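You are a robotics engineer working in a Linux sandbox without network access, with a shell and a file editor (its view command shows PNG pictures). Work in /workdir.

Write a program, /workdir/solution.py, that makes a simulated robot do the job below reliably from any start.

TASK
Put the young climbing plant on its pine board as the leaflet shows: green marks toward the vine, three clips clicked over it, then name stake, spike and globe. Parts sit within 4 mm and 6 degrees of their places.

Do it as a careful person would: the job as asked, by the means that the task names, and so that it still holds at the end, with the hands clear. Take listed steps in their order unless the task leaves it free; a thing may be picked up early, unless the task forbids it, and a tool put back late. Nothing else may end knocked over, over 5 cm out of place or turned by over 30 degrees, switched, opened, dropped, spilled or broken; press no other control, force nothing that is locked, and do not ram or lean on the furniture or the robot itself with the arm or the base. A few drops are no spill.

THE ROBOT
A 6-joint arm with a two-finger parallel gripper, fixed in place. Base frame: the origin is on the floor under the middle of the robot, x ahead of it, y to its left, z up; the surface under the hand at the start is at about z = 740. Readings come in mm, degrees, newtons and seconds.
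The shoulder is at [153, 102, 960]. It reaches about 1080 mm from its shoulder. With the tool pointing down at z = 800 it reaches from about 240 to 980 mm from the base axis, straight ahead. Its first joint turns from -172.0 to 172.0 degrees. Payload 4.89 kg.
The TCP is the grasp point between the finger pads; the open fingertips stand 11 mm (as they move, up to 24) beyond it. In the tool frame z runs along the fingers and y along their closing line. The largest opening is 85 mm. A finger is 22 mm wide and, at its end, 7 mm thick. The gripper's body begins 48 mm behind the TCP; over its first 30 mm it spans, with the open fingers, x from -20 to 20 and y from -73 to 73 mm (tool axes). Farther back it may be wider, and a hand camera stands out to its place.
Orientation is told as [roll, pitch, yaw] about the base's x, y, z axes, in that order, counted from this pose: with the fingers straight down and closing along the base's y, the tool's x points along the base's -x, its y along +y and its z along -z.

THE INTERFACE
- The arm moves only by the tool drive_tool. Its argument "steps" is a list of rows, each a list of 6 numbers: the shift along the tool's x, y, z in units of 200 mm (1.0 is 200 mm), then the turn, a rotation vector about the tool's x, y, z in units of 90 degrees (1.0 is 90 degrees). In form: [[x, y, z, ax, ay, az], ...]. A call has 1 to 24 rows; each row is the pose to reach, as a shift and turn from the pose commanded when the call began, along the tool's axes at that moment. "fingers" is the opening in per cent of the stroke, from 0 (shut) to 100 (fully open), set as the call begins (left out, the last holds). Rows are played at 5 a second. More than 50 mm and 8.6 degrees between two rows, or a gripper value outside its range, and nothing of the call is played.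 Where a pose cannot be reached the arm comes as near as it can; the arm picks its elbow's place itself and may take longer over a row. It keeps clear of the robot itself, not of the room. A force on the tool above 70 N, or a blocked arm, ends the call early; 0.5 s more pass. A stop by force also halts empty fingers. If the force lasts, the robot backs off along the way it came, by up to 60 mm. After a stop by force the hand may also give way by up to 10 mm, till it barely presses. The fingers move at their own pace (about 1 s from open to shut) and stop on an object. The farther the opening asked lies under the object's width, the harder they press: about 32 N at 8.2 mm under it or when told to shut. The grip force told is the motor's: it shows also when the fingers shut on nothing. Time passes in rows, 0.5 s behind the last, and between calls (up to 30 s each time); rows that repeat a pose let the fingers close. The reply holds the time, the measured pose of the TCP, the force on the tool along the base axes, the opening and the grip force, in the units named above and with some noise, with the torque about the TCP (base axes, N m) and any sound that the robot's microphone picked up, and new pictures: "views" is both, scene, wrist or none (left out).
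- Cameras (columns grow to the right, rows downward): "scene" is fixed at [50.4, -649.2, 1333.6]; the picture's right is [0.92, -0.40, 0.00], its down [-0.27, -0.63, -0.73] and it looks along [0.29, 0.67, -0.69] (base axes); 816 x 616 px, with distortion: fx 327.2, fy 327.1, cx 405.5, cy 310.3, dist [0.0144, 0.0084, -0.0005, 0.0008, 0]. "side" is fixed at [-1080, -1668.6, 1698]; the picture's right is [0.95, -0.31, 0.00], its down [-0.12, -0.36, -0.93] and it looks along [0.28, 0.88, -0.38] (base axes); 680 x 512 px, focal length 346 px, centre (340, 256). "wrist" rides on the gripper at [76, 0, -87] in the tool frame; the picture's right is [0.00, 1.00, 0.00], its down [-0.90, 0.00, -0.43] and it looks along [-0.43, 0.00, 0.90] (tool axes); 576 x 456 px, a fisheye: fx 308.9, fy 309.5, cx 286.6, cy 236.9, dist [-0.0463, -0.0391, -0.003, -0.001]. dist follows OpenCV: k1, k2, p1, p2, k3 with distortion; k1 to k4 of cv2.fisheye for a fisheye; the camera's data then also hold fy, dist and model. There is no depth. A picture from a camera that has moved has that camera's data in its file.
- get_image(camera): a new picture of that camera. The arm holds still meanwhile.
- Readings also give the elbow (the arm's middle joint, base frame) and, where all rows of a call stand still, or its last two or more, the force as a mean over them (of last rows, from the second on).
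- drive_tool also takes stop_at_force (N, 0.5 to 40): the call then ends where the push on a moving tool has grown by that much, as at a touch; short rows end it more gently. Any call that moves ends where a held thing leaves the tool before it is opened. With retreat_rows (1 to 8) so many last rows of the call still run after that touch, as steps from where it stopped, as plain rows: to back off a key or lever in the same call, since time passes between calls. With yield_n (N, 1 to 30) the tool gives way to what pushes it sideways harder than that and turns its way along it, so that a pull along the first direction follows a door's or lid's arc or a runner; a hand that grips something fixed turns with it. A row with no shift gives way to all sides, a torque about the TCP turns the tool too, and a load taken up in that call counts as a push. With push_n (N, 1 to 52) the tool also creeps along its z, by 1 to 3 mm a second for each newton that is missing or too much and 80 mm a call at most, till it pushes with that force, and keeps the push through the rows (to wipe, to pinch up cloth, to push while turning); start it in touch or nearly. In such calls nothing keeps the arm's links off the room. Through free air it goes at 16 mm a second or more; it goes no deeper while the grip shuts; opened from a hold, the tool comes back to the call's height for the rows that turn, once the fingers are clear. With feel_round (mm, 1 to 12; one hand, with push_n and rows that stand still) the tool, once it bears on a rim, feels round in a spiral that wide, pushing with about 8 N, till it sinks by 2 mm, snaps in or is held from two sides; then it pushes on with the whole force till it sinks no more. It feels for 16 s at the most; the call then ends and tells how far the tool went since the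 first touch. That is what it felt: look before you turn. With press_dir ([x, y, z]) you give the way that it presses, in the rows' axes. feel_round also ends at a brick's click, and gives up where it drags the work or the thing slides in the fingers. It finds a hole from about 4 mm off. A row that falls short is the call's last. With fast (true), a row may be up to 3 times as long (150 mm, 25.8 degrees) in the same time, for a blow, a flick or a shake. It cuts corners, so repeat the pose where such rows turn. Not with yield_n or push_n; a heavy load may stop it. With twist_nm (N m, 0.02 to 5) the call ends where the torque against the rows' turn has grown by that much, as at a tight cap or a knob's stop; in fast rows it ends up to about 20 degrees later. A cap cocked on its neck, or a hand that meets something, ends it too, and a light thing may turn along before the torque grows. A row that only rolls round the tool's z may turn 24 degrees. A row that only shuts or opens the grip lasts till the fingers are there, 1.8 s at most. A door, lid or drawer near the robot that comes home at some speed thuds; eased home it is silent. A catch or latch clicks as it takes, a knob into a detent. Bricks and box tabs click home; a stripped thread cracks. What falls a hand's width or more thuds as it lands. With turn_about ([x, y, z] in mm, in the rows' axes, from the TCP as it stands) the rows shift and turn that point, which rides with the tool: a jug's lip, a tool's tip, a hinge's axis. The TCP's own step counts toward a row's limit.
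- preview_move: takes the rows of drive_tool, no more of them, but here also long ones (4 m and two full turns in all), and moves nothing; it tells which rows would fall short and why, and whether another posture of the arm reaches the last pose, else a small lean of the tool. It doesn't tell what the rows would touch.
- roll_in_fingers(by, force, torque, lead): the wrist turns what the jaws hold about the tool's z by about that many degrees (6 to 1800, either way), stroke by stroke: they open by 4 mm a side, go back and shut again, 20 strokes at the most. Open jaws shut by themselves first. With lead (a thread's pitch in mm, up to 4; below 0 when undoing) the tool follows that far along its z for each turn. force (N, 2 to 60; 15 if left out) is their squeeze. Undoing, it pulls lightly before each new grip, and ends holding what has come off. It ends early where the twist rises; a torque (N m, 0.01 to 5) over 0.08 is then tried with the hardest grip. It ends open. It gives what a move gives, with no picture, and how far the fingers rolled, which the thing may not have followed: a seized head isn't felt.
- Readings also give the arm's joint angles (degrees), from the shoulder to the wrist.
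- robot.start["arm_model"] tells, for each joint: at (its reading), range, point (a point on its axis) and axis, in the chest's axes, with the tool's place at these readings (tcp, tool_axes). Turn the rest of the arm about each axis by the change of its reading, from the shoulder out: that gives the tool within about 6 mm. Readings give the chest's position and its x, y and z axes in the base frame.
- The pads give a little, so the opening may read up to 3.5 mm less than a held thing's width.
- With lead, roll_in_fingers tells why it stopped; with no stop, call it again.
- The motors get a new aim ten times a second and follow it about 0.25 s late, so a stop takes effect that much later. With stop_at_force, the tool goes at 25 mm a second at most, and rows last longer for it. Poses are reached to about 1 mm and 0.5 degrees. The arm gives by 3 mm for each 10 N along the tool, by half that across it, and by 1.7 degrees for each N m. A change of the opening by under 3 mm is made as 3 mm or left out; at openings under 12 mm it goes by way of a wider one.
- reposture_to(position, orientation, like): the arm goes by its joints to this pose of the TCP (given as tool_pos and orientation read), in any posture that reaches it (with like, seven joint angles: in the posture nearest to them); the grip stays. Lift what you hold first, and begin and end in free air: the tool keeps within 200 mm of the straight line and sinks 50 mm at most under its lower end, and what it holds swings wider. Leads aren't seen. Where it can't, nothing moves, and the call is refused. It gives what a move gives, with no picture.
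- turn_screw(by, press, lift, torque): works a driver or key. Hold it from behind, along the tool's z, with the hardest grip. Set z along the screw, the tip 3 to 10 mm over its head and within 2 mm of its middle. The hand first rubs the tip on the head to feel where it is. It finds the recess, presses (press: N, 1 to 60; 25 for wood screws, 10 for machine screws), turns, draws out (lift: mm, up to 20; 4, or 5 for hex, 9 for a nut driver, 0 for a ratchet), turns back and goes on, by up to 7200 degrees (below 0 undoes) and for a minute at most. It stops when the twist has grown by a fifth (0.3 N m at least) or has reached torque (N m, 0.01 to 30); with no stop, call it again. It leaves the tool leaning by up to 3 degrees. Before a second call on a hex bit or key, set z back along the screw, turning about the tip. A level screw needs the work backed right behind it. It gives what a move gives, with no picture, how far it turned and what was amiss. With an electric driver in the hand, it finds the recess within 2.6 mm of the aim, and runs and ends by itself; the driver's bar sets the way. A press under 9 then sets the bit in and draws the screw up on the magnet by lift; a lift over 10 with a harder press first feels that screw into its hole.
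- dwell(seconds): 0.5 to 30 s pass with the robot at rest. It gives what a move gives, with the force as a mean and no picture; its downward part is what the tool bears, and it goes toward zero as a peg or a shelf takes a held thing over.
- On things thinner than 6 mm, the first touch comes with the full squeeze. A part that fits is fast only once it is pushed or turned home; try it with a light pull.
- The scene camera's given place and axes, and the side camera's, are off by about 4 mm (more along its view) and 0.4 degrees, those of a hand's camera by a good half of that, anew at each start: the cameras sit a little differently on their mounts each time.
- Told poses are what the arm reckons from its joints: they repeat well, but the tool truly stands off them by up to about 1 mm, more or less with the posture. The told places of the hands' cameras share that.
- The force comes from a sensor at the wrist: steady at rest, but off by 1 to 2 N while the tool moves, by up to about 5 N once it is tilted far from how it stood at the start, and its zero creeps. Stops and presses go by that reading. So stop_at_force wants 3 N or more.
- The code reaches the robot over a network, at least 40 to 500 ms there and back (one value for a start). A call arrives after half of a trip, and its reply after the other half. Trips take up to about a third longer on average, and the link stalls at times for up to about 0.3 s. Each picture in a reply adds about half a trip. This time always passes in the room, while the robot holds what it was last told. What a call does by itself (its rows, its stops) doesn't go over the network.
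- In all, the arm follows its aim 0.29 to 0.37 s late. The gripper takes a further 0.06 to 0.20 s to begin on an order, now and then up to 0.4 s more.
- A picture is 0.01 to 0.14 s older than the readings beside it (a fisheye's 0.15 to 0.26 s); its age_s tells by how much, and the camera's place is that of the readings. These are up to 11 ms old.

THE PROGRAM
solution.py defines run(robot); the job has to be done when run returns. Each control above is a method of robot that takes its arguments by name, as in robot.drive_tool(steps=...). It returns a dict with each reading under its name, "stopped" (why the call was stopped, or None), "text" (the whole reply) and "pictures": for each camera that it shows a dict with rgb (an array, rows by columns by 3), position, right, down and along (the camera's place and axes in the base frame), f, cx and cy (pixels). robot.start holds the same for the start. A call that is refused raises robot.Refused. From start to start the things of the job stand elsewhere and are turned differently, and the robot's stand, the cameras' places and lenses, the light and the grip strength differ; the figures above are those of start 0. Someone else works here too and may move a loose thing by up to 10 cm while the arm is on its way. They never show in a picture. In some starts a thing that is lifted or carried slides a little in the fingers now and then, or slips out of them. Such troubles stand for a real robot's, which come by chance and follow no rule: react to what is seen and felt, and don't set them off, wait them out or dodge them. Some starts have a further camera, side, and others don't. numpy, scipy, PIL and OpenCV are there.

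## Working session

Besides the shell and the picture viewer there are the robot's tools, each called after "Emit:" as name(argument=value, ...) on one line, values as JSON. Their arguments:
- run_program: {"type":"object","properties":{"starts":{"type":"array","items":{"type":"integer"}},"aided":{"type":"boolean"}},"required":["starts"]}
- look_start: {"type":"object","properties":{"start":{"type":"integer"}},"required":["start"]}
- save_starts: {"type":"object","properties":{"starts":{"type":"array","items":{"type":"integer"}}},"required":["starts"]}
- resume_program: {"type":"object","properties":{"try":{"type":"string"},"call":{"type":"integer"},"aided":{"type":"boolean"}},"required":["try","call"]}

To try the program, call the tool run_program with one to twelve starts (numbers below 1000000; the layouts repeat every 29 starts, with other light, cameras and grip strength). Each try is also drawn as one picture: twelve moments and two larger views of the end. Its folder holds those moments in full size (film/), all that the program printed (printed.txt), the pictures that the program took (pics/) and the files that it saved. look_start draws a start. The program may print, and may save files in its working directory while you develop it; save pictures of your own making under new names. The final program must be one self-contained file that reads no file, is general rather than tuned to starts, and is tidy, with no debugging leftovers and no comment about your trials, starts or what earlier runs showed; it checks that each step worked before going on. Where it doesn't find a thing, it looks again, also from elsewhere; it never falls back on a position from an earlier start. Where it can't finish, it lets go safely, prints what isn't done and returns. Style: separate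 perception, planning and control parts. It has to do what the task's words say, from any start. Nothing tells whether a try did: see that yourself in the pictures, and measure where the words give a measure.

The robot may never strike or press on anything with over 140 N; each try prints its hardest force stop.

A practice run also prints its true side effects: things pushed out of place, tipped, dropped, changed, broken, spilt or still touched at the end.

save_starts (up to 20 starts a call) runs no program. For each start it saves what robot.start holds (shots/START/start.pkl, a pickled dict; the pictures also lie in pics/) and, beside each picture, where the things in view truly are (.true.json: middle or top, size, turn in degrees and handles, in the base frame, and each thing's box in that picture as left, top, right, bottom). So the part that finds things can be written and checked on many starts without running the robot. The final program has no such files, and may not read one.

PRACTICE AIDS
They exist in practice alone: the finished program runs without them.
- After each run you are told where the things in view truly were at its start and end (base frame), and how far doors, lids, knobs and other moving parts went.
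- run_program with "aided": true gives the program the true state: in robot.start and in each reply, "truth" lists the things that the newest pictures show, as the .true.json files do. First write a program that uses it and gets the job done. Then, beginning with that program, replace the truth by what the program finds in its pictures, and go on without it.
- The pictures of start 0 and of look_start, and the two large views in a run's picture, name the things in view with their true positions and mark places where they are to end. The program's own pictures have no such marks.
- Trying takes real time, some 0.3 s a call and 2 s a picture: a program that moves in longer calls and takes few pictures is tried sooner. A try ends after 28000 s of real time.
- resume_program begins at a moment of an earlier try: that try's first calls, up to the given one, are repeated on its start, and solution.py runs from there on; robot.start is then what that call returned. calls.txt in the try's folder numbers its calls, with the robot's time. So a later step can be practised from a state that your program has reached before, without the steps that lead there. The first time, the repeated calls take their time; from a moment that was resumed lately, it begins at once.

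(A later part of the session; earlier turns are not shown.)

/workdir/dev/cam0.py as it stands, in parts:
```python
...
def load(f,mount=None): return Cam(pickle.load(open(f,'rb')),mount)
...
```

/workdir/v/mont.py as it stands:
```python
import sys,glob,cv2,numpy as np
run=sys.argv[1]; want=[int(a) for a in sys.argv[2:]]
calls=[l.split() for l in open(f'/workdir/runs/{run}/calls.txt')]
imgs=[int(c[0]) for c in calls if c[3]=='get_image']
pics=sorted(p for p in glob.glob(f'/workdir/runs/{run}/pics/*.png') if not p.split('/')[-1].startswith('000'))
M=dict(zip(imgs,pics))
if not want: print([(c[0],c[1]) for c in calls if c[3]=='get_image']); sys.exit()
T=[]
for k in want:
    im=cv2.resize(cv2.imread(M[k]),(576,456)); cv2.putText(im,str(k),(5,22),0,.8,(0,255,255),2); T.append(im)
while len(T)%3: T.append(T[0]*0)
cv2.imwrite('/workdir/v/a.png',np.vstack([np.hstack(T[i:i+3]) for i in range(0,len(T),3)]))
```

```bash
cd /workdir && awk '/===== pot/{f=1} /===== board/{f=0} f' runs/105_start203/printed.txt | grep -v weigh | cut -c1-170 | head -20; awk '/===== clip 2/{f=1} /===== clip 3/{f=0} f' runs/105_start203/printed.txt | grep -v "weigh\|line<insert" | cut -c1-190; echo; awk '/===== clip 3/{f=1} /===== stake/{f=0} f' runs/105_start212/printed.txt | grep -v "line<insert" | cut -c1-190 | head -70
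```

```text
[17 70s] ===== pot cpu 54
[18 76s]  move grip<travel<turn_pot F [-0.4  0.6 -1.5] w 28.1 g 0.1 p [557.9, -246.6, 942.8] 
[20 79s] track pot ok 0.97/247 e[-0.4 -0.7  0.3] y-0.5 t0/0 turn_pot
[21 83s]  move line<turn_pot F [-0.2  0.   0.2] w 28.1 g 0.1 p [506.0, -278.9, 885.2] 
[22 85s]  move grip<turn_pot F [-0.9  0.1  0.1] w 5.1 g 23.8 p [506.2, -278.7, 885.4] 
[24 92s]  move grip<turn_pot F [-0.4  0.4 -0.2] w 28.1 g 0.1 p [543.7, -346.1, 885.2] 
[27 96s] track pot ok 0.96/313 e[ 0.5 -0.2  0.4] y-0.1 t0/0 look_closely<locate
[29 101s] track pot ok 0.96/299 e[ 0.2 -0.2  0.6] y-0.1 t0/0 look_closely<locate
[29 101s] ===== clearing cpu 58
[31 107s] track clip 1 ok 0.94/120 e[-0.6  0.3 -0. ] y0.7 t90/90 look_closely<locate
[31 107s] PICK clip 1 s0 tilt 0 room 15
[32 110s]  move grip<travel<pick F [-0.1 -0.4  1. ] w 44.8 g 0.0 p [477.7, -397.0, 877.1] 
[34 113s] track clip 1 ok 0.97/189 e[-0.1  0.3 -0.9] y0.5 t90/90 pick<pick
[38 121s]  move line<pick<pick F [-0.3  0.1  0.3] w 44.8 g 0.1 p [479.8, -401.3, 775.9] 
[39 124s]  move grip<pick<pick F [-0.1 -0.2  0.5] w 33.2 g 24.5 p [479.7, -401.2, 775.9] 
[48 142s]  move line<put_down<set_aside F [-0.1  0.2  0.1] w 33.2 g 24.8 p [476.2, -387.9, 777.5] 
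[49 144s]  move grip<release<put_down F [-0.1  0.   0.3] w 47.5 g 0.0 p [476.2, -387.9, 777.5] 
[149 388s] ===== clip 2 cpu 90
[151 402s]  move travel<look_at<look_closely F [-0.2 -0.5  1.5] w 85.3 g 0.2 p [487.8, -491.4, 839.7] 
[152 402s] track clip 2 ok 0.97/154 e[-0.7  0.4 -0.6] y-0.6 t90/90 look_closely<locate
[152 402s] PICK clip 2 1 tilt 0 room 11
[153 406s]  move grip<travel<pick F [-0.2 -0.6  1.3] w 25.7 g 0.0 p [487.9, -491.5, 839.6] 
[156 417s] track clip 2 ok 0.97/154 e[-0.3  0.1 -0.9] y-0.4 t90/90 pick<pick
[160 425s]  move line<pick<pick F [0.4 0.9 1.8] w 25.7 g 0.1 p [460.9, -505.9, 775.1] 
[161 427s]  move grip<pick<pick F [0.3 0.7 2.1] w 11.9 g 24.8 p [460.7, -506.0, 775.3] 
[163 430s] track spike ok 0.94/57 e[-2.2 -0.7 -0.6] y0.0 t0/0 follow<pick
[163 430s] track globe ok 0.9/209 e[ 0.2  0.3 -1. ] y0.0 t0/0 follow<pick
[165 433s] track pot ok 0.88/196 e[0.8 1.5 0.7] y0.2 t0/0 sight_seat<insert
[165 433s] track board ok 0.77/67 e[-0.2 -1.1 -0.2] y0.2 t89/90 sight_seat<insert
[169 439s] track pot ok 0.88/206 e[1.  1.7 0.4] y0.1 t0/0 sight_seat<insert
[169 439s] track board ok 0.8/54 e[-0.1 -0.8 -0.3] y0.1 t89/90 sight_seat<insert
[181 458s] track pot ok 0.81/236 e[0.7 2.2 0. ] y-0.1 t2/3 sight_seat<is_home
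[181 458s] track board ok 0.8/53 e[ 0.3  0.4 -0.3] y0.0 t87/86 sight_seat<is_home
[191 475s] track pot ok 0.86/219 e[1.  1.4 0.3] y-0.0 t0/0 sight_seat<insert
[191 475s] track board ok 0.84/50 e[ 0.2 -0.7 -0.3] y-0.1 t90/89 sight_seat<insert
[203 495s] track pot NO 0.78/240 e[ 1.  -7.6 -2.7] y6.0 t0/3 sight_seat<is_home
[203 495s] track board ok 0.6/60 e[-2.3 -2.8 -2.1] y6.0 t87/86 sight_seat<is_home
[214 519s]  move travel<put_down<set_aside F [-0.8  1.3 -1.9] w 11.9 g 24.6 p [446.2, -395.3, 826.6] 
[215 519s] track clip 3 ok 0.95/209 e[ 0.3 -1.3 -1.7] y-0.5 t69/111 follow<put_down
[219 526s]  move line<put_down<set_aside F [-0.9  1.7 -1.6] w 0.0 g 20.5 p [446.3, -395.8, 794.4] stopped in row 4: the held thing left the tool; the commanded pose is now the measured one
clip 2: it slipped out of the fingers
[220 528s]  move grip<get_clear_of_dropped<recover F [-0.8  1.7 -1.8] w 25.9 g 0.0 p [446.3, -395.8, 794.3] 
[230 551s] track clip 3 ok 0.94/124 e[ 0.6  0.5 -3.2] y-0.1 t69/111 follow<look_at
[234 560s] find clip 2 ok 0.96/160 e[-0.5  0.4 -0.6] y-0.5 t90/90 refind<search
[236 566s] track clip 2 ok 0.94/144 e[-0.6  0.5 -0.3] y-0.4 t90/90 look_closely<locate
[236 566s] PICK clip 2 0 tilt 0 room 20
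[237 570s]  move grip<travel<pick F [-0.4  0.1  1.3] w 25.9 g 0.1 p [475.7, -423.1, 839.4] 
[238 574s]  move travel<pick<pick F [-0.6  1.8 -2. ] w 25.9 g 0.0 p [411.9, -370.2, 818.9] 
[239 574s] track clip 2 ok 0.96/147 e[-0.5  0.5 -0.4] y-0.4 t90/90 pick<pick
[243 582s]  move line<pick<pick F [-0.7  2.2 -1.9] w 25.9 g 0.1 p [445.1, -397.8, 774.4] 
[244 584s]  move grip<pick<pick F [-0.9  2.2 -1.7] w 11.9 g 25.0 p [445.0, -397.8, 774.4] 
[246 587s] track clip 3 ok 0.96/215 e[ 0.6 -1.5 -1.8] y-0.5 t69/111 follow<pick
[247 593s]  move travel<seat<fit_clip F [0.3 0.7 2.2] w 11.9 g 25.1 p [554.9, -323.8, 1017.8] 
[248 593s] track pot ok 0.74/175 e[1.  1.3 0.6] y-0.3 t0/0 sight_seat<insert
[248 593s] track board ok 0.8/59 e[ 0.9  1.2 -0.7] y-0.6 t89/89 sight_seat<insert
[251 598s] track pot ok 0.88/211 e[1.1 1.3 0.3] y-0.4 t0/0 sight_seat<insert
[251 598s] track board ok 0.84/56 e[ 0.6  1.  -0.9] y-0.4 t89/89 sight_seat<insert
[263 618s] track pot ok 0.89/217 e[ 1.7  1.6 -0.8] y-0.2 t0/1 sight_seat<is_home
[263 618s] track board ok 0.81/56 e[-0.4  0.3  0.3] y-0.1 t89/88 sight_seat<is_home
[264 621s]  move grip<release<insert F [-2.  -0.5  2.5] w 25.9 g 0.0 p [574.8, -262.1, 1013.0] 
[266 623s] track pot ok 0.86/214 e[1.5 1.8 0.2] y0.4 t0/0 sits<seat
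[266 623s] track board ok 0.85/93 e[ 0.6  1.  -0.6] y0.5 t90/90 sits<seat
[266 623s] track clip 2 ok 0.94/78 e[ 2.4  2.  -1.5] y0.1 t88/90 sits<seat
[266 623s] SITS clip 2 True [0.8 2.6]
clip 2: found no way to squeeze clip 2
[268 627s] track pot ok 0.86/188 e[1.1 1.5 0.4] y0.4 t0/0 look_closely<locate
[270 631s] track pot ok 0.87/196 e[0.9 0.9 0.7] y0.4 t0/0 look_closely<locate
[271 640s]  move grip<travel<turn_pot F [-0.3  1.3  0.1] w 28.1 g 0.1 p [506.0, -274.4, 936.5] 
[273 642s] track pot ok 0.89/185 e[1.  0.7 0.8] y0.4 t0/0 turn_pot<recover
[274 646s]  move line<turn_pot<recover F [-0.2  1.7  0.9] w 28.1 g 0.0 p [594.0, -332.0, 886.1] 
[275 648s]  move grip<turn_pot<recover F [3.2 2.5 1. ] w 4.9 g 22.4 p [594.5, -331.7, 886.2] 
[276 651s]  move turn_pot<recover F [-2.   0.9  1.9] w 4.3 g 22.7 p [657.7, -330.4, 886.3] 
[277 653s]  move grip<turn_pot<recover F [0.  1.2 1.8] w 28.1 g 0.0 p [657.9, -331.5, 886.4] 
[280 658s] track pot ok 0.85/190 e[-0.2  0.9  0.5] y0.3 t0/0 look_closely<locate
[282 662s] track pot ok 0.89/193 e[-0.1  0.6  0.5] y0.3 t0/0 look_closely<locate
[283 669s]  move grip<travel<turn_pot F [0.  0.7 1.5] w 28.4 g 0.2 p [553.5, -330.2, 936.3] 
[285 671s] track pot ok 0.91/184 e[0.3 0.6 0.9] y0.3 t0/0 turn_pot<recover
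[286 675s]  move line<turn_pot<recover F [-0.1  1.1  2. ] w 28.4 g 0.1 p [658.1, -330.9, 885.9] 
[287 678s]  move grip<turn_pot<recover F [1.6 3.1 2.3] w 4.9 g 22.6 p [659.1, -330.1, 886.1] 
[289 682s]  move grip<turn_pot<recover F [0.5 1.2 1.7] w 28.1 g 0.0 p [654.4, -334.4, 886.0] 
[292 686s] track pot ok 0.83/192 e[0.4 1.  0.6] y-0.0 t0/0 look_closely<locate
[294 691s] track pot ok 0.87/193 e[0.5 0.8 0.7] y-0.1 t0/0 look_closely<locate
[295 697s]  move grip<travel<turn_pot F [0.4 0.9 1.2] w 28.1 g 0.1 p [550.7, -335.9, 936.4] 
[297 699s] track pot ok 0.91/184 e[1.  0.8 0.7] y-0.1 t0/0 turn_pot<recover
[298 703s]  move line<turn_pot<recover F [-0.1  0.8  2.1] w 28.1 g 0.0 p [655.8, -335.0, 886.0] 
[299 706s]  move grip<turn_pot<recover F [1.4 2.8 2.9] w 4.9 g 22.7 p [656.3, -334.3, 886.3] 
[301 710s]  move grip<turn_pot<recover F [0.3 1.2 1.8] w 28.1 g 0.1 p [651.4, -339.6, 886.2] 
[304 715s] track pot ok 0.83/189 e[-0.2  0.9  0.7] y-0.1 t0/0 look_closely<locate
[306 719s] track pot ok 0.89/194 e[-0.2  0.4  0.8] y-0.1 t0/0 look_closely<locate
[307 725s]  move grip<travel<turn_pot F [0.3 0.6 1.6] w 28.4 g 0.0 p [546.4, -341.0, 936.8] 
[309 727s] track pot ok 0.91/184 e[0.2 0.5 0.9] y-0.1 t0/0 turn_pot<recover
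[310 732s]  move line<turn_pot<recover F [-0.2  1.2  2.4] w 28.4 g 0.1 p [652.2, -340.0, 886.5] 
[311 734s]  move grip<turn_pot<recover F [1.9 3.  3.2] w 4.9 g 22.8 p [652.7, -339.3, 886.4] 
[313 738s]  move grip<turn_pot<recover F [0.3 1.  1.8] w 28.1 g 0.2 p [646.7, -345.4, 886.2] 
[316 743s] track pot ok 0.85/185 e[-0.2  1.5  0.6] y0.5 t0/0 look_closely<locate
[318 748s] track pot ok 0.88/194 e[-0.1  1.1  0.7] y0.5 t0/0 look_closely<locate
[319 754s]  move grip<travel<turn_pot F [0.1 0.9 1.7] w 28.4 g 0.0 p [542.3, -345.8, 936.3] 
[321 756s] track spike ok 0.95/56 e[-2.1  1.9  0.2] y0.0 t0/0 follow<turn_pot
[321 756s] track pot ok 0.88/189 e[0.5 1.3 0.9] y0.5 t0/0 turn_pot<recover
[322 761s]  move line<turn_pot<recover F [-0.1  0.7  2.3] w 28.4 g 0.1 p [647.5, -345.8, 886.4] 
[323 763s]  move grip<turn_pot<recover F [1.6 2.7 3.2] w 4.9 g 22.3 p [648.1, -345.2, 886.6] 
[325 767s]  move grip<turn_pot<recover F [0.1 1.3 2.1] w 28.1 g 0.1 p [642.2, -351.2, 886.9] 
[328 772s] track pot ok 0.83/188 e[0.3 1.4 0.7] y-0.0 t0/0 look_closely<locate
[330 776s] track pot ok 0.88/195 e[0.4 0.8 0.8] y-0.1 t0/0 look_closely<locate
[331 782s]  move grip<travel<turn_pot F [0.3 1.2 1.8] w 28.1 g 0.1 p [538.9, -350.8, 936.5] 
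[333 784s] track pot ok 0.9/185 e[0.7 1.  0.8] y-0.0 t0/0 turn_pot<recover
[334 789s]  move line<turn_pot<recover F [-0.3  0.4  2.5] w 28.1 g 0.0 p [643.7, -351.5, 886.0] 
[335 791s]  move grip<turn_pot<recover F [1.5 2.6 3.1] w 4.3 g 22.7 p [644.2, -350.7, 886.0] 
[337 795s]  move grip<turn_pot<recover F [-0.3  1.4  2.1] w 28.1 g 0.0 p [637.8, -356.4, 886.2] 
[340 800s] track pot ok 0.86/186 e[-0.   0.6  0.4] y0.2 t0/0 look_closely<locate
[342 804s] track pot ok 0.88/193 e[0.  0.5 0.5] y0.2 t0/0 look_closely<locate
[343 809s]  move grip<travel<click F [0.  0.8 2.1] w 64.0 g 0.0 p [533.1, -355.3, 935.8] 
[346 824s] track pot ok 0.91/118 e[0.8 0.  1.9] y0.3 t0/0 sight_seat<click
[346 824s] track board ok 0.88/133 e[ 0.9 -1.2  1.4] y0.2 t90/90 sight_seat<click
[346 824s] track clip 2 ok 0.97/139 e[ 1.4 -1.9  0.5] y0.3 t88/90 click<fit_clip
[350 832s]  move line<squeeze<click F [-1.6  3.4 -2.5] w 64.0 g 0.1 p [588.2, -280.2, 996.0] 
[351 835s]  move grip<squeeze<click F [-1.8  3.1 -1.6] w 53.7 g 6.5 p [588.1, -280.2, 996.1] 
[352 842s]  move grip<squeeze<click F [-1.8  3.4 -2.2] w 53.2 g 12.3 p [587.9, -280.5, 996.3] 
[353 848s]  move grip<squeeze<click F [-2.   2.7 -1.8] w 52.1 g 21.3 p [587.7, -280.4, 995.6]  heard: snap
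[354 850s]  move grip<squeeze<click F [-1.5  3.4 -2.4] w 63.7 g 0.0 p [587.7, -280.4, 995.7] 

[218 518s] ===== clip 3 cpu 109
[219 531s]  move travel<look_at<look_closely F [-2.  -0.2 -0.4] w 85.2 g 0.1 p [713.8, 5.9, 1069.8] 
[221 533s] track clip 3 ok 0.97/109 e[-0.2 -0.8 -2.5] y0.8 t88/90 look_closely<locate
[221 533s] PICK clip 3 s0 tilt 0 room 23
[222 537s]  move grip<travel<pick F [ 0.7 -0.3  0.5] w 45.2 g 0.1 p [580.2, -138.5, 878.5] 
[224 542s] track clip 3 ok 0.92/185 e[-0.1 -0.6 -2. ] y0.2 t90/90 pick<pick
[228 549s]  move line<pick<pick F [ 0.  -0.4  0.2] w 45.2 g 0.1 p [579.8, -141.5, 775.0] 
[229 551s]  move grip<pick<pick F [-0.1 -0.4  0.4] w 33.2 g 34.2 p [579.7, -141.4, 775.1] 
[231 554s] weigh clip 3 0.87/200 e[ 0.4 -0.2 -1.9] y0.6 t90/90 d [ 0.  0.  0.  0. -0. -0.] pick<pick
[232 559s]  move travel<put_down<set_aside F [-0.5 -0.4 -0.1] w 22.4 g 0.0 p [618.5, 30.2, 863.1] stopped in row 15: the held thing left the tool; the commanded pose is now the measured one 
clip 3: it slipped out of the fingers
[233 560s]  move grip<get_clear_of_dropped<recover F [-0.4 -0.3 -0.2] w 25.7 g 0.1 p [618.5, 30.1, 863.1] 
[246 591s] track spike ok 1.0/86 e[ 0.  -1.8 -0.2] y0.0 t0/0 follow<look_at
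[248 596s] find clip 3 ok 0.86/159 e[ 0.4 -1.4 -0.9] y-1.0 t90/90 refind<search
[248 596s] FALLEN clip 3 NO 0.88/160  refind<search
[248 596s] find clip 3 NO 0.86/159  refind<search
[248 596s] FALLEN clip 3 NO 0.87/159  refind<search
[250 631s] track clip 3 ok 0.93/142 e[-0.2 -1.2  0.2] y-0.1 t90/90 look_closely<locate
[250 631s] PICK clip 3 0 tilt 0 room 21
[251 634s]  move grip<travel<pick F [0.  0.1 0.5] w 26.4 g 0.1 p [634.4, 12.6, 839.6] 
[253 638s] track globe ok 1.0/55 e[ 1.  -2.9 -1.4] y0.0 t0/0 follow<pick
[253 638s] track clip 3 ok 0.95/145 e[ 0.1 -1.1 -0.8] y-0.4 t90/90 pick<pick
[257 645s]  move line<pick<pick F [-2.6 -0.5  0.1] w 26.4 g 0.1 p [599.4, 28.9, 773.9] 
[258 647s]  move grip<pick<pick F [-3.  -0.3  0.8] w 12.1 g 35.0 p [599.3, 28.9, 774.2] 
[260 650s] weigh clip 3 0/0 e[ 0.1 -0.7 -0.3] y-0.2 t90/90 d [-0.   0.   0.5  0.   0.   0. ] pick<pick
[261 657s]  move travel<seat<fit_clip F [ 1.1 -0.8 -1.9] w 12.1 g 35.0 p [759.5, 176.8, 1082.0] 
[263 658s] weigh clip 3 0/0 e[ 0.7 -1.2 -0.9] y0.2 t90/90 d [-0.   0.   0.5  0.   0.   0. ] insert<seat
[263 658s] track pot ok 0.87/159 e[ 0.7  0.1 -0. ] y0.6 t0/0 sight_seat<insert
[263 658s] track board NO 0.49/93 e[ 2.5 -1.9 -0.8] y0.2 t90/90 sight_seat<insert
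clip 3: the board is not where it was
[265 661s] weigh clip 3 0/0 e[ 1.2 -1.1 -1.5] y-0.2 t78/80 d [ 0.   0.  -0.4  0.   1.5  0. ] look_at<look_closely
[265 661s] track pot ok 0.87/153 e[ 0.  -0.2  0.1] y0.5 t0/0 look_closely<locate
[267 666s] weigh clip 3 0/0 e[ 0.4 -1.3 -0.6] y-0.3 t80/80 d [0.  0.  0.3 0.  0.3 0. ] look_at<look_closely
[267 666s] track spike ok 0.95/89 e[ 2.5 -0.2 -0.3] y0.0 t0/0 follow<look_at
[267 666s] track pot ok 0.86/163 e[ 0.5 -0.3  0.4] y0.5 t0/0 look_closely<locate
[269 669s] weigh clip 3 0/0 e[ 0.  -1.2 -0.5] y0.2 t89/91 d [-0.   0.   0.5  0.   0.   0. ] insert<seat
[269 669s] track pot ok 0.9/154 e[0.7 0.  0.2] y0.5 t0/0 sight_seat<insert
[269 669s] track board NO 0.46/96 e[ 2.6 -2.  -0.7] y0.0 t90/90 sight_seat<insert
clip 3: the board is not where it was
[271 673s] weigh clip 3 0/0 e[ 0.9 -0.4 -1.3] y0.3 t79/80 d [-0.   0.  -0.2  0.   1.2  0. ] look_at<look_closely
[271 673s] track pot ok 0.88/151 e[-0.1 -0.1  0.2] y0.5 t0/0 look_closely<locate
[273 678s] weigh clip 3 0/0 e[ 0.5 -0.7 -0.2] y-0.5 t80/80 d [0.  0.  0.3 0.  0.3 0. ] look_at<look_closely
[273 678s] track pot ok 0.85/164 e[ 0.5 -0.3  0.4] y0.5 t0/0 look_closely<locate
[275 681s] weigh clip 3 0/0 e[ 0.1 -1.1 -1. ] y0.0 t84/86 d [ 0.   0.  -3.6  0.   6.6  0. ] insert<seat
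[275 681s] track pot ok 0.93/150 e[0.6 0.1 0.1] y0.5 t0/0 sight_seat<insert
[275 681s] track board ok 0.79/76 e[ 0.5  0.6 -1. ] y0.6 t90/90 sight_seat<insert
[279 686s] weigh clip 3 0/0 e[ 0.5 -1.3 -0.3] y0.1 t89/92 d [-0.   0.  -3.2  0.   6.   0. ] insert<seat
[279 686s] track pot ok 0.94/119 e[ 0.4 -0.2  0.4] y0.5 t0/0 sight_seat<insert
[279 686s] track board ok 0.78/78 e[-0.1  1.  -0.5] y0.6 t90/90 sight_seat<insert
[291 706s] weigh clip 3 0/0 e[ 0.5 -0.3 -1.3] y-0.5 t89/91 d [ 0.   0.  -3.6  0.   6.6  0. ] is_home<insert
[291 706s] track pot ok 0.9/91 e[1.4 0.5 0.4] y0.4 t0/1 sight_seat<is_home
[291 706s] track board ok 0.78/81 e[ 0.8 -0.8  0.8] y0.5 t89/88 sight_seat<is_home
[292 708s]  move grip<release<insert F [ 1.2 -1.2 -2.1] w 25.7 g 0.0 p [724.5, 230.7, 1083.5] 
[294 710s] track pot ok 0.9/144 e[0.4 0.3 0.2] y0.4 t0/0 sits<seat
[294 710s] track board ok 0.74/112 e[-1.5  3.6 -0.6] y0.4 t88/89 sits<seat
[294 710s] track clip 3 ok 0.91/79 e[ 0.6 -0.1 -1.3] y-1.5 t85/89 sits<seat
[294 710s] SITS clip 3 True [5.4 4.4]
[295 719s]  move travel<click<fit_clip F [-3.7 -1.1 -1.5] w 63.9 g 0.1 p [604.6, 268.0, 1225.3] 
[297 721s] track pot ok 0.79/68 e[ 1.  -0.9  1. ] y0.3 t0/0 sight_seat<click
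[297 721s] track board ok 0.83/137 e[ 1.2 -0.6  0.6] y-0.2 t89/89 sight_seat<click
[297 721s] track clip 3 ok 0.89/104 e[ 2.2 -1.5 -0.3] y0.4 t88/89 click<fit_clip
[301 728s]  move line<squeeze<click F [-4.1 -0.9 -1.1] w 63.9 g 0.1 p [702.1, 258.2, 1067.2] 
[302 730s]  move grip<squeeze<click F [-4.1 -0.7 -0.4] w 53.2 g 6.1 p [702.0, 258.2, 1067.4] 
[303 733s]  move grip<squeeze<click F [-3.8  0.6  1.3] w 52.0 g 14.0 p [702.4, 258.0, 1068.0]  heard: snap
[304 735s]  move grip<squeeze<click F [-3.7 -0.7 -1. ] w 63.6 g 0.0 p [702.4, 257.7, 1067.0] 
```

```bash
cd /workdir && awk '/===== clip 2/{f=1} /===== clip 3/{f=0} f' runs/105_start203/printed.txt | sed -n 8,62p | cut -c1-190; python3 v/mont.py 105_start203 163 165 169 181 191 203
```

```text
[161 427s]  move grip<pick<pick F [0.3 0.7 2.1] w 11.9 g 24.8 p [460.7, -506.0, 775.3] 
[163 430s] weigh clip 2 0/0 e[-0.1 -0.1  0.7] y0.2 t90/86 d [0.  0.  0.1 0.  0.  0. ] pick<pick
[163 430s] track spike ok 0.94/57 e[-2.2 -0.7 -0.6] y0.0 t0/0 follow<pick
[163 430s] track globe ok 0.9/209 e[ 0.2  0.3 -1. ] y0.0 t0/0 follow<pick
[165 433s] weigh clip 2 0/0 e[0.2 0.1 2.1] y0.3 t88/82 d [-0.   0.  -0.8  0.   1.5  0. ] insert<seat
[165 433s] track pot ok 0.88/196 e[0.8 1.5 0.7] y0.2 t0/0 sight_seat<insert
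[165 433s] track board ok 0.77/67 e[-0.2 -1.1 -0.2] y0.2 t89/90 sight_seat<insert
[169 439s] weigh clip 2 0/0 e[0.2 0.2 1.4] y0.2 t89/84 d [-0.   0.  -0.8  0.   1.5  0. ] insert<seat
[169 439s] track pot ok 0.88/206 e[1.  1.7 0.4] y0.1 t0/0 sight_seat<insert
[169 439s] track board ok 0.8/54 e[-0.1 -0.8 -0.3] y0.1 t89/90 sight_seat<insert
[173 446s]  move line<insert<seat F [0.3 0.2 2.5] w 11.9 g 24.8 p [573.4, -319.7, 1012.9] 
[174 448s]  move line<insert<seat F [0.4 0.3 2.8] w 11.9 g 25.0 p [578.7, -312.5, 1013.1] 
[175 450s]  move line<insert<seat F [0.3 0.2 2.7] w 11.9 g 24.4 p [575.0, -309.9, 1012.9] 
[176 452s]  move line<insert<seat F [1.  0.6 2.4] w 11.9 g 25.0 p [570.3, -306.5, 1012.8] 
[177 454s]  move line<insert<seat F [0.4 0.7 1.9] w 11.9 g 24.8 p [566.4, -303.0, 1013.3] 
[178 455s]  move line<insert<seat F [ 0.3 -0.1  2.3] w 11.9 g 24.4 p [569.3, -301.1, 1013.3] 
[179 457s]  move line<insert<seat F [-1.3 -1.   3. ] w 11.9 g 25.0 p [572.7, -295.8, 1013.8] 
[180 458s]  move line<insert<seat F [-0.8 -1.3  1.7] w 11.9 g 25.2 p [575.6, -291.0, 1013.7] 
[181 458s] weigh clip 2 0/0 e[-0.2 -0.3  2.3] y-0.1 t90/82 d [ 0.   0.  -1.6  0.   2.7  0. ] is_home<insert
[181 458s] track pot ok 0.81/236 e[0.7 2.2 0. ] y-0.1 t2/3 sight_seat<is_home
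[181 458s] track board ok 0.8/53 e[ 0.3  0.4 -0.3] y0.0 t87/86 sight_seat<is_home
[191 475s] weigh clip 2 0/0 e[0.1 0.5 2.2] y-0.1 t90/82 d [ 0.   0.  -1.6  0.   2.7  0. ] insert<seat
[191 475s] track pot ok 0.86/219 e[1.  1.4 0.3] y-0.0 t0/0 sight_seat<insert
[191 475s] track board ok 0.84/50 e[ 0.2 -0.7 -0.3] y-0.1 t90/89 sight_seat<insert
[195 483s]  move line<insert<seat F [0.4 0.8 3. ] w 11.9 g 24.5 p [577.7, -315.8, 1015.0] 
[196 484s]  move line<insert<seat F [0.1 0.4 3.1] w 11.9 g 24.6 p [582.3, -309.0, 1015.3] 
[197 486s]  move line<insert<seat F [0.2 0.1 2.6] w 11.9 g 24.9 p [578.4, -306.6, 1015.1] 
[198 488s]  move line<insert<seat F [0.4 0.4 2.7] w 11.9 g 25.2 p [574.4, -303.3, 1015.5] 
[199 490s]  move line<insert<seat F [-0.7 -1.1  2.3] w 11.9 g 24.5 p [570.1, -300.3, 1015.9] 
[200 492s]  move line<insert<seat F [-1.4 -0.8  2.8] w 11.9 g 24.7 p [573.0, -298.1, 1015.9] 
[201 493s]  move line<insert<seat F [-1.  -1.6  2.7] w 11.9 g 24.6 p [576.2, -292.5, 1015.7] 
[202 495s]  move line<insert<seat F [-0.6 -0.9  2.5] w 11.9 g 24.3 p [579.5, -287.2, 1015.5] 
[203 495s] weigh clip 2 0/0 e[ 0.6 -0.4  2. ] y-0.2 t90/81 d [ 0.   0.  -1.6  0.   2.7  0. ] is_home<insert
[203 495s] track pot NO 0.78/240 e[ 1.  -7.6 -2.7] y6.0 t0/3 sight_seat<is_home
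[203 495s] track board ok 0.6/60 e[-2.3 -2.8 -2.1] y6.0 t87/86 sight_seat<is_home
[214 519s]  move travel<put_down<set_aside F [-0.8  1.3 -1.9] w 11.9 g 24.6 p [446.2, -395.3, 826.6] 
[215 519s] weigh clip 2 0/0 e[-0.4 -0.2  2.2] y0.2 t90/82 d [ 0.   0.  -1.6  0.   2.7  0. ] put_down<set_aside
[215 519s] track clip 3 ok 0.95/209 e[ 0.3 -1.3 -1.7] y-0.5 t69/111 follow<put_down
[219 526s]  move line<put_down<set_aside F [-0.9  1.7 -1.6] w 0.0 g 20.5 p [446.3, -395.8, 794.4] stopped in row 4: the held thing left the tool; the commanded pose is now the measured one
clip 2: it slipped out of the fingers
[220 528s]  move grip<get_clear_of_dropped<recover F [-0.8  1.7 -1.8] w 25.9 g 0.0 p [446.3, -395.8, 794.3] 
[230 551s] track clip 3 ok 0.94/124 e[ 0.6  0.5 -3.2] y-0.1 t69/111 follow<look_at
[234 560s] find clip 2 ok 0.96/160 e[-0.5  0.4 -0.6] y-0.5 t90/90 refind<search
[236 566s] track clip 2 ok 0.94/144 e[-0.6  0.5 -0.3] y-0.4 t90/90 look_closely<locate
[236 566s] PICK clip 2 0 tilt 0 room 20
[237 570s]  move grip<travel<pick F [-0.4  0.1  1.3] w 25.9 g 0.1 p [475.7, -423.1, 839.4] 
[238 574s]  move travel<pick<pick F [-0.6  1.8 -2. ] w 25.9 g 0.0 p [411.9, -370.2, 818.9] 
[239 574s] track clip 2 ok 0.96/147 e[-0.5  0.5 -0.4] y-0.4 t90/90 pick<pick
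[243 582s]  move line<pick<pick F [-0.7  2.2 -1.9] w 25.9 g 0.1 p [445.1, -397.8, 774.4] 
[244 584s]  move grip<pick<pick F [-0.9  2.2 -1.7] w 11.9 g 25.0 p [445.0, -397.8, 774.4] 
[246 587s] weigh clip 2 0/0 e[-0.7  0.  -0.9] y-0.5 t90/90 d [ 0.   0.  -0.2  0.   0.   0. ] pick<pick
[246 587s] track clip 3 ok 0.96/215 e[ 0.6 -1.5 -1.8] y-0.5 t69/111 follow<pick
[247 593s]  move travel<seat<fit_clip F [0.3 0.7 2.2] w 11.9 g 25.1 p [554.9, -323.8, 1017.8] 
[248 593s] weigh clip 2 0/0 e[-0.3 -0.3 -0.5] y-0.2 t86/86 d [ 0.   0.  -0.2  0.   0.   0. ] insert<seat
[248 593s] track pot ok 0.74/175 e[1.  1.3 0.6] y-0.3 t0/0 sight_seat<insert
```

View /workdir/v/a.png

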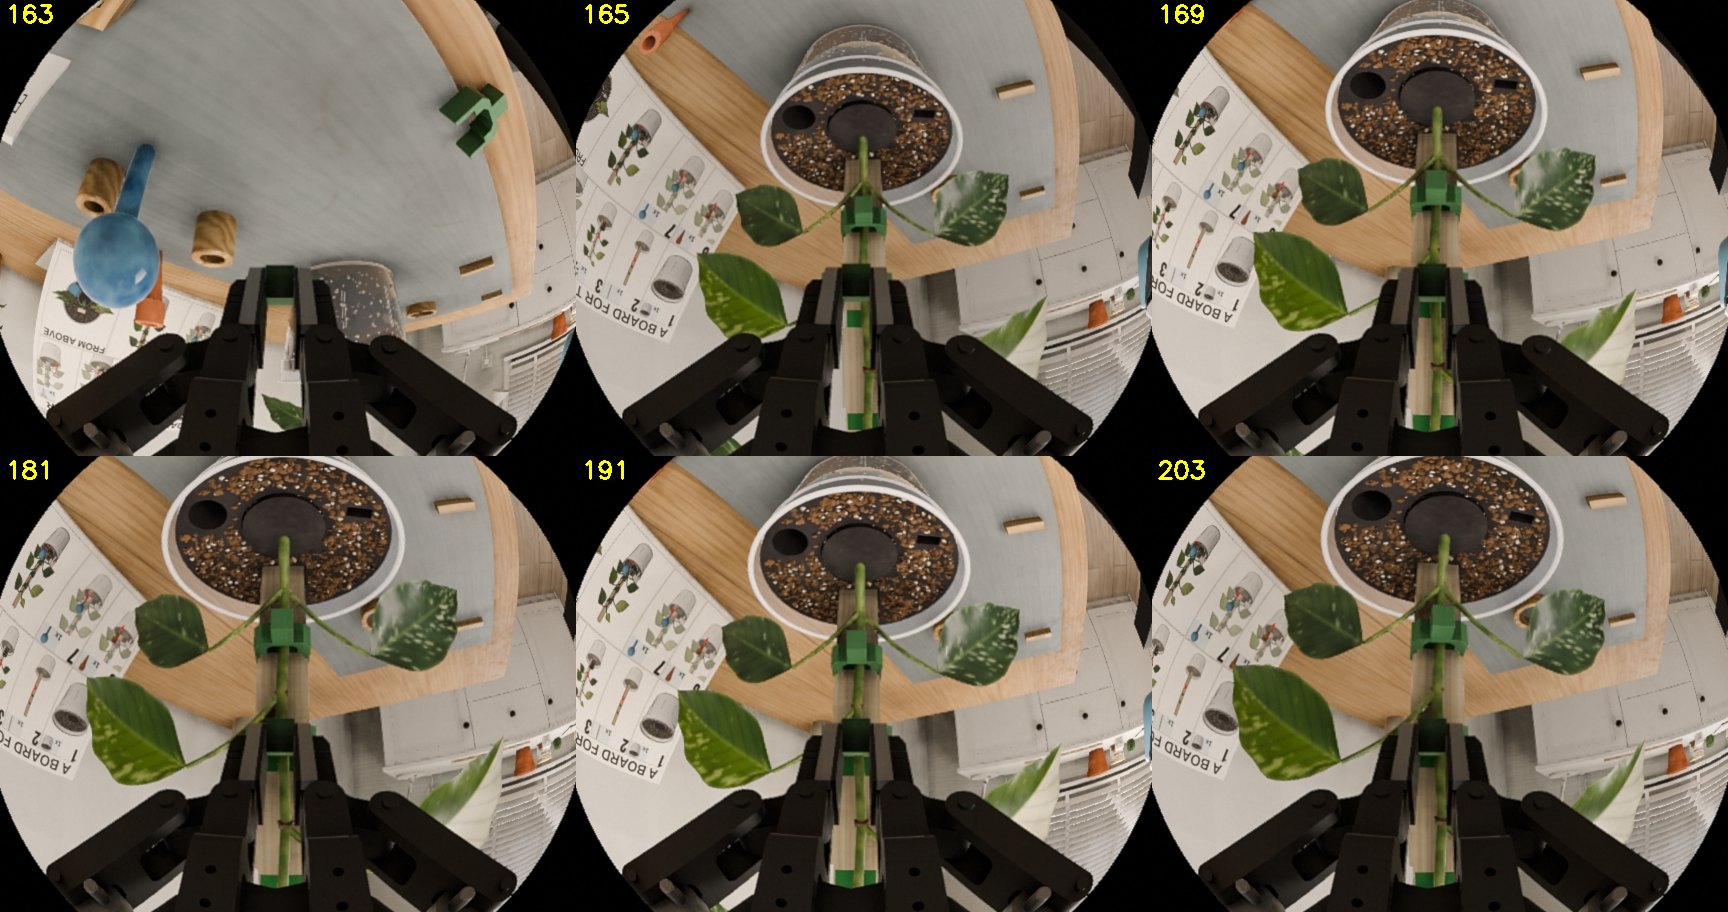

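```bash
cd /workdir && cat dev/log.py | head -90; python3 - <<'E'
import pickle
m=pickle.load(open('/workdir/runs/105_start203/meta.pkl','rb'))
for k in (165,203,248,266,270,282,294,306,318,330,342):
    t=[t for t in m[k]['truth'] if 'pot' in t['name']]
    print(k,[(x['centre'],x['yaw']) for x in t])
E
```

```text
# ---------------------------------------------------------------- development logging
import pickle, sys, time, base64, traceback
np.set_printoptions(precision=1, suppress=True, linewidth=200)
class D: calls=0; truth=None; meta={}; job=None; t=0; fmax=0
KEY={'pot':('nursery',(0,0,62.5)),'board':('pine',(0,0,200)),'plant':('climbing',(8,0,169)),'stake':('name',(0,0,44)),'spike':('spike',(0,0,39)),'globe':('globe',(0,0,48)),'clip':('clip',(0,0,0))}
def err(name,pose):
    k,c=KEY[kind_of(name)]; c=pose(c); T=[t for t in D.truth or [] if k in t['name']]
    if not T: return f'at{c.round(0)}'
    t=min(T,key=lambda t:np.linalg.norm(c-t['centre'])); e=c-t['centre']; kind=kind_of(name)
    yaw=wrap(pose.yaw-90-t['yaw']); tl=pose.tilt
    if kind=='board' and pose.tilt>45: yaw=wrap(bearing(pose.R[:,2])-90-t['yaw'])
    if kind in('board','clip'): tl=90-tl
    return f'e{e} y{(yaw+90)%180-90 if kind not in ROUND else 0:.1f} t{tl:.0f}/{t["tilt"]}'
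def where(n=4,skip=2):
    f=sys._getframe(skip); out=[]
    while f:
        if f.f_code.co_name not in('w','<genexpr>','attempt','work','run','_run','play','picture','look','<module>') and 'solution' in f.f_code.co_filename: out.append(f.f_code.co_name)
        f=f.f_back
    return '<'.join(out[:n])
def L(*a): print(f'[{D.calls} {D.t:.0f}s]',*a,flush=True)
class Spy:
    def __init__(s,r): s.r=r; s.start=r.start; s.Refused=r.Refused
    def __getattr__(s,name):
        def w(**k):
            r=getattr(s.r,name)(**k); D.calls+=1; D.t=r.get('time_s',D.t)
            if name=='get_image' and k['camera']=='scene': L('SCENE',[(t['centre'],t['tilt']) for t in r.get('truth') or [] if 'climb' in t['name']])
            elif name=='get_image':
                D.truth=r.get('truth'); j=D.job; rep={**j.arm.reply,**r}
                D.meta[D.calls]=dict(tool_pos=rep['tool_pos'],orientation=rep['orientation'],grip=rep['grip_width'],truth=D.truth,where=where(),state=state(j))
                pickle.dump(D.meta,open('meta.pkl','wb'))
            else:
                heard=[l[:260] for l in r['text'].splitlines() if l.startswith(('heard','out of reach'))]; heard+=[r['joint angles']] if any('out of' in h for h in heard) and 'joint angles' in r else []; F=np.array(r['force'])
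                if r['stopped'] or heard or 'stop_at_force' in k or ('fingers' in k and len(k.get('steps',()))==4) or np.linalg.norm(F-D.f0)>3.5:
                    L(' move',where(3),'F',F,'w',r['grip_width'],'g',r['grasp_force'],'p',r['tool_pos'],(r['stopped'] or '')[:70 if 'as much as' in (r['stopped'] or '') else 400],*heard)
                D.f0=F
            return r
        return w
D.f0=np.zeros(3)
def pk(P): return None if P is None else (P.p,P.R)
def up(x): return None if x is None else Pose(*x)
def state(j):
    s=j.scene; return dict(mat=pk(s.mat),leaflet=pk(s.leaflet),poses={k:pk(v) for k,v in s.poses.items()},potted=list(s.potted),held=s.held,hold=pk(s.hold),mount=pk(j.lens.mount),cast=j.lens.cast,done=list(j.done),hub=j.planner.kin.hub,aim=pk(j.arm.aim),hw=j.arm.empty_under,tab=(s.by_tab,pk(s.level_hold)),calls=D.calls)
def spy(cls,name,report):
    old=getattr(cls,name)
    def w(s,*a,**k):
        r=old(s,*a,**k); report(s,r,*a,**k); return r
    setattr(cls,name,w)
_fit=fit_shape
def fit_shape(*a,**k):
    r=_fit(*a,**k); D.best=max(getattr(D,'best',(0,0)),(round(r.shares[-1],2),int(r.counts[-1]))); return r
def last():
    b=getattr(D,'best',0); D.best=(0,0); return f'{b[0]}/{b[1]}' if b else ''
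spy(Scene,'track',lambda s,r,name,*a,**k:L('track',name,'ok' if r else 'NO',last(),err(name,s.poses[name]),where(2,3)))
spy(Scene,'find',lambda s,r,name,*a,**k:L('find',name,'ok' if r else 'NO',last(),err(name,s.poses[name]) if r else '',where(2,3)))
spy(Scene,'find_fallen',lambda s,r,name,*a,**k:L('FALLEN',name,'ok' if r else 'NO',last(),f'{s.shares[name]:.2f} '+err(name,s.poses[name])+f' up{s.poses[name].R[2].round(2).tolist()}' if r else '',where(2,3)))
def _weighed(s,r,v):
    d=D.hold.inverse()@s.hold; L('weigh',s.held,last(),err(s.held,v.tool@s.hold),'d',np.r_[d.p,vec_of(d.R)],where(2,3))
spy(Scene,'weigh',_weighed)
spy(Scene,'lifted',lambda s,r,n,h,t:setattr(D,'hold',h))
spy(Job,'sits',lambda s,r,name,*a:L('SITS',name,r,np.array(misfit(name,s.scene.poses)) if name in s.scene.poses else ''))
spy(Job,'find_bench',lambda s,r:L('mount',s.lens.mount.p,vec_of(s.lens.mount.R).round(2).tolist(),'leaflet',s.scene.leaflet and s.scene.mat.local(s.scene.leaflet.p),'mat',s.scene.mat.p,round(s.scene.mat.yaw,1)))
_pick=Handler.pick
def pick(s,name,views,options):
    st,g,r=options[0]; G=GRASPS[kind_of(name)]; L('PICK',name,G.index(g) if g in G else f's{SHIFTING_GRASPS[kind_of(name)].index(g)}' if g in SHIFTING_GRASPS.get(kind_of(name),[]) else f'sr{last_resort_grasps(kind_of(name)).index(g)}',f'tilt {st.tilt:.0f} room {r:.0f}'); r=_pick(s,name,views,options); r or L('PICK FAILED'); return r
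Handler.pick=pick
_attempt=Job.attempt
def attempt(s,label,*a):
    if label in s.done or ORDER and label not in ['look','pot']+ORDER: return
    D.meta['step '+label]=state(s); L('=====',label,f'cpu {time.process_time():.0f}')
    try: _attempt(s,label,*a)
    except Trouble:
        if not GOON or label in ('look','pot','board'): raise
        L('STEP FAILED',label); s.stand_clear()
Job.attempt=attempt
_init=Job.__init__
def init(s,robot):
    st=STATE and pickle.loads(base64.b64decode(STATE))
    if st: robot.start={**robot.start,'chest position':st['hub'],'arm_model':{'point':[np.zeros(3)]},'pictures':{'wrist':dict(position=Z,right=X,down=Y,along=Z)}}
    _init(s,robot); D.job=s
    if st:
        c=s.scene; c.mat=up(st['mat']); c.leaflet=up(st.get('leaflet')); c.poses={k:up(v) for k,v in st['poses'].items()}; c.potted=st['potted']; c.shares={k:1.0 for k in PARTS}; c.held=st['held']; c.hold=D.hold=up(st['hold']); c.by_tab,c.level_hold=st.get('tab',(0,None))[0],up(st.get('tab',(0,None))[1])
        s.lens.mount=up(st['mount']); s.lens.cast=st['cast']; s.done=st['done']; s.arm.aim=up(st['aim']); s.arm.empty_under=st['hw']; D.calls=st['calls']
Job.__init__=init
_run=run
def run(robot):
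    try: _run(Spy(robot))
    except Exception: traceback.print_exc(file=sys.stdout)
    pickle.dump(D.meta,open('meta.pkl','wb')); L('END',f'cpu {time.process_time():.0f}'); print(' '*1900)
STATE=None; GOON=False; ORDER=None; DROPS={}
165 [([582.0, -281.0, 811.0], -31.0)]
203 [([582.0, -271.0, 814.0], -37.0)]
248 [([578.0, -258.0, 811.0], -51.0)]
266 [([578.0, -258.0, 811.0], -52.0)]
270 [([578.0, -258.0, 811.0], -52.0)]
282 [([605.0, -277.0, 811.0], -19.0)]
294 [([601.0, -282.0, 811.0], -18.0)]
306 [([598.0, -287.0, 811.0], -18.0)]
318 [([594.0, -293.0, 811.0], -19.0)]
330 [([590.0, -298.0, 811.0], -19.0)]
342 [([586.0, -303.0, 811.0], -20.0)]
```

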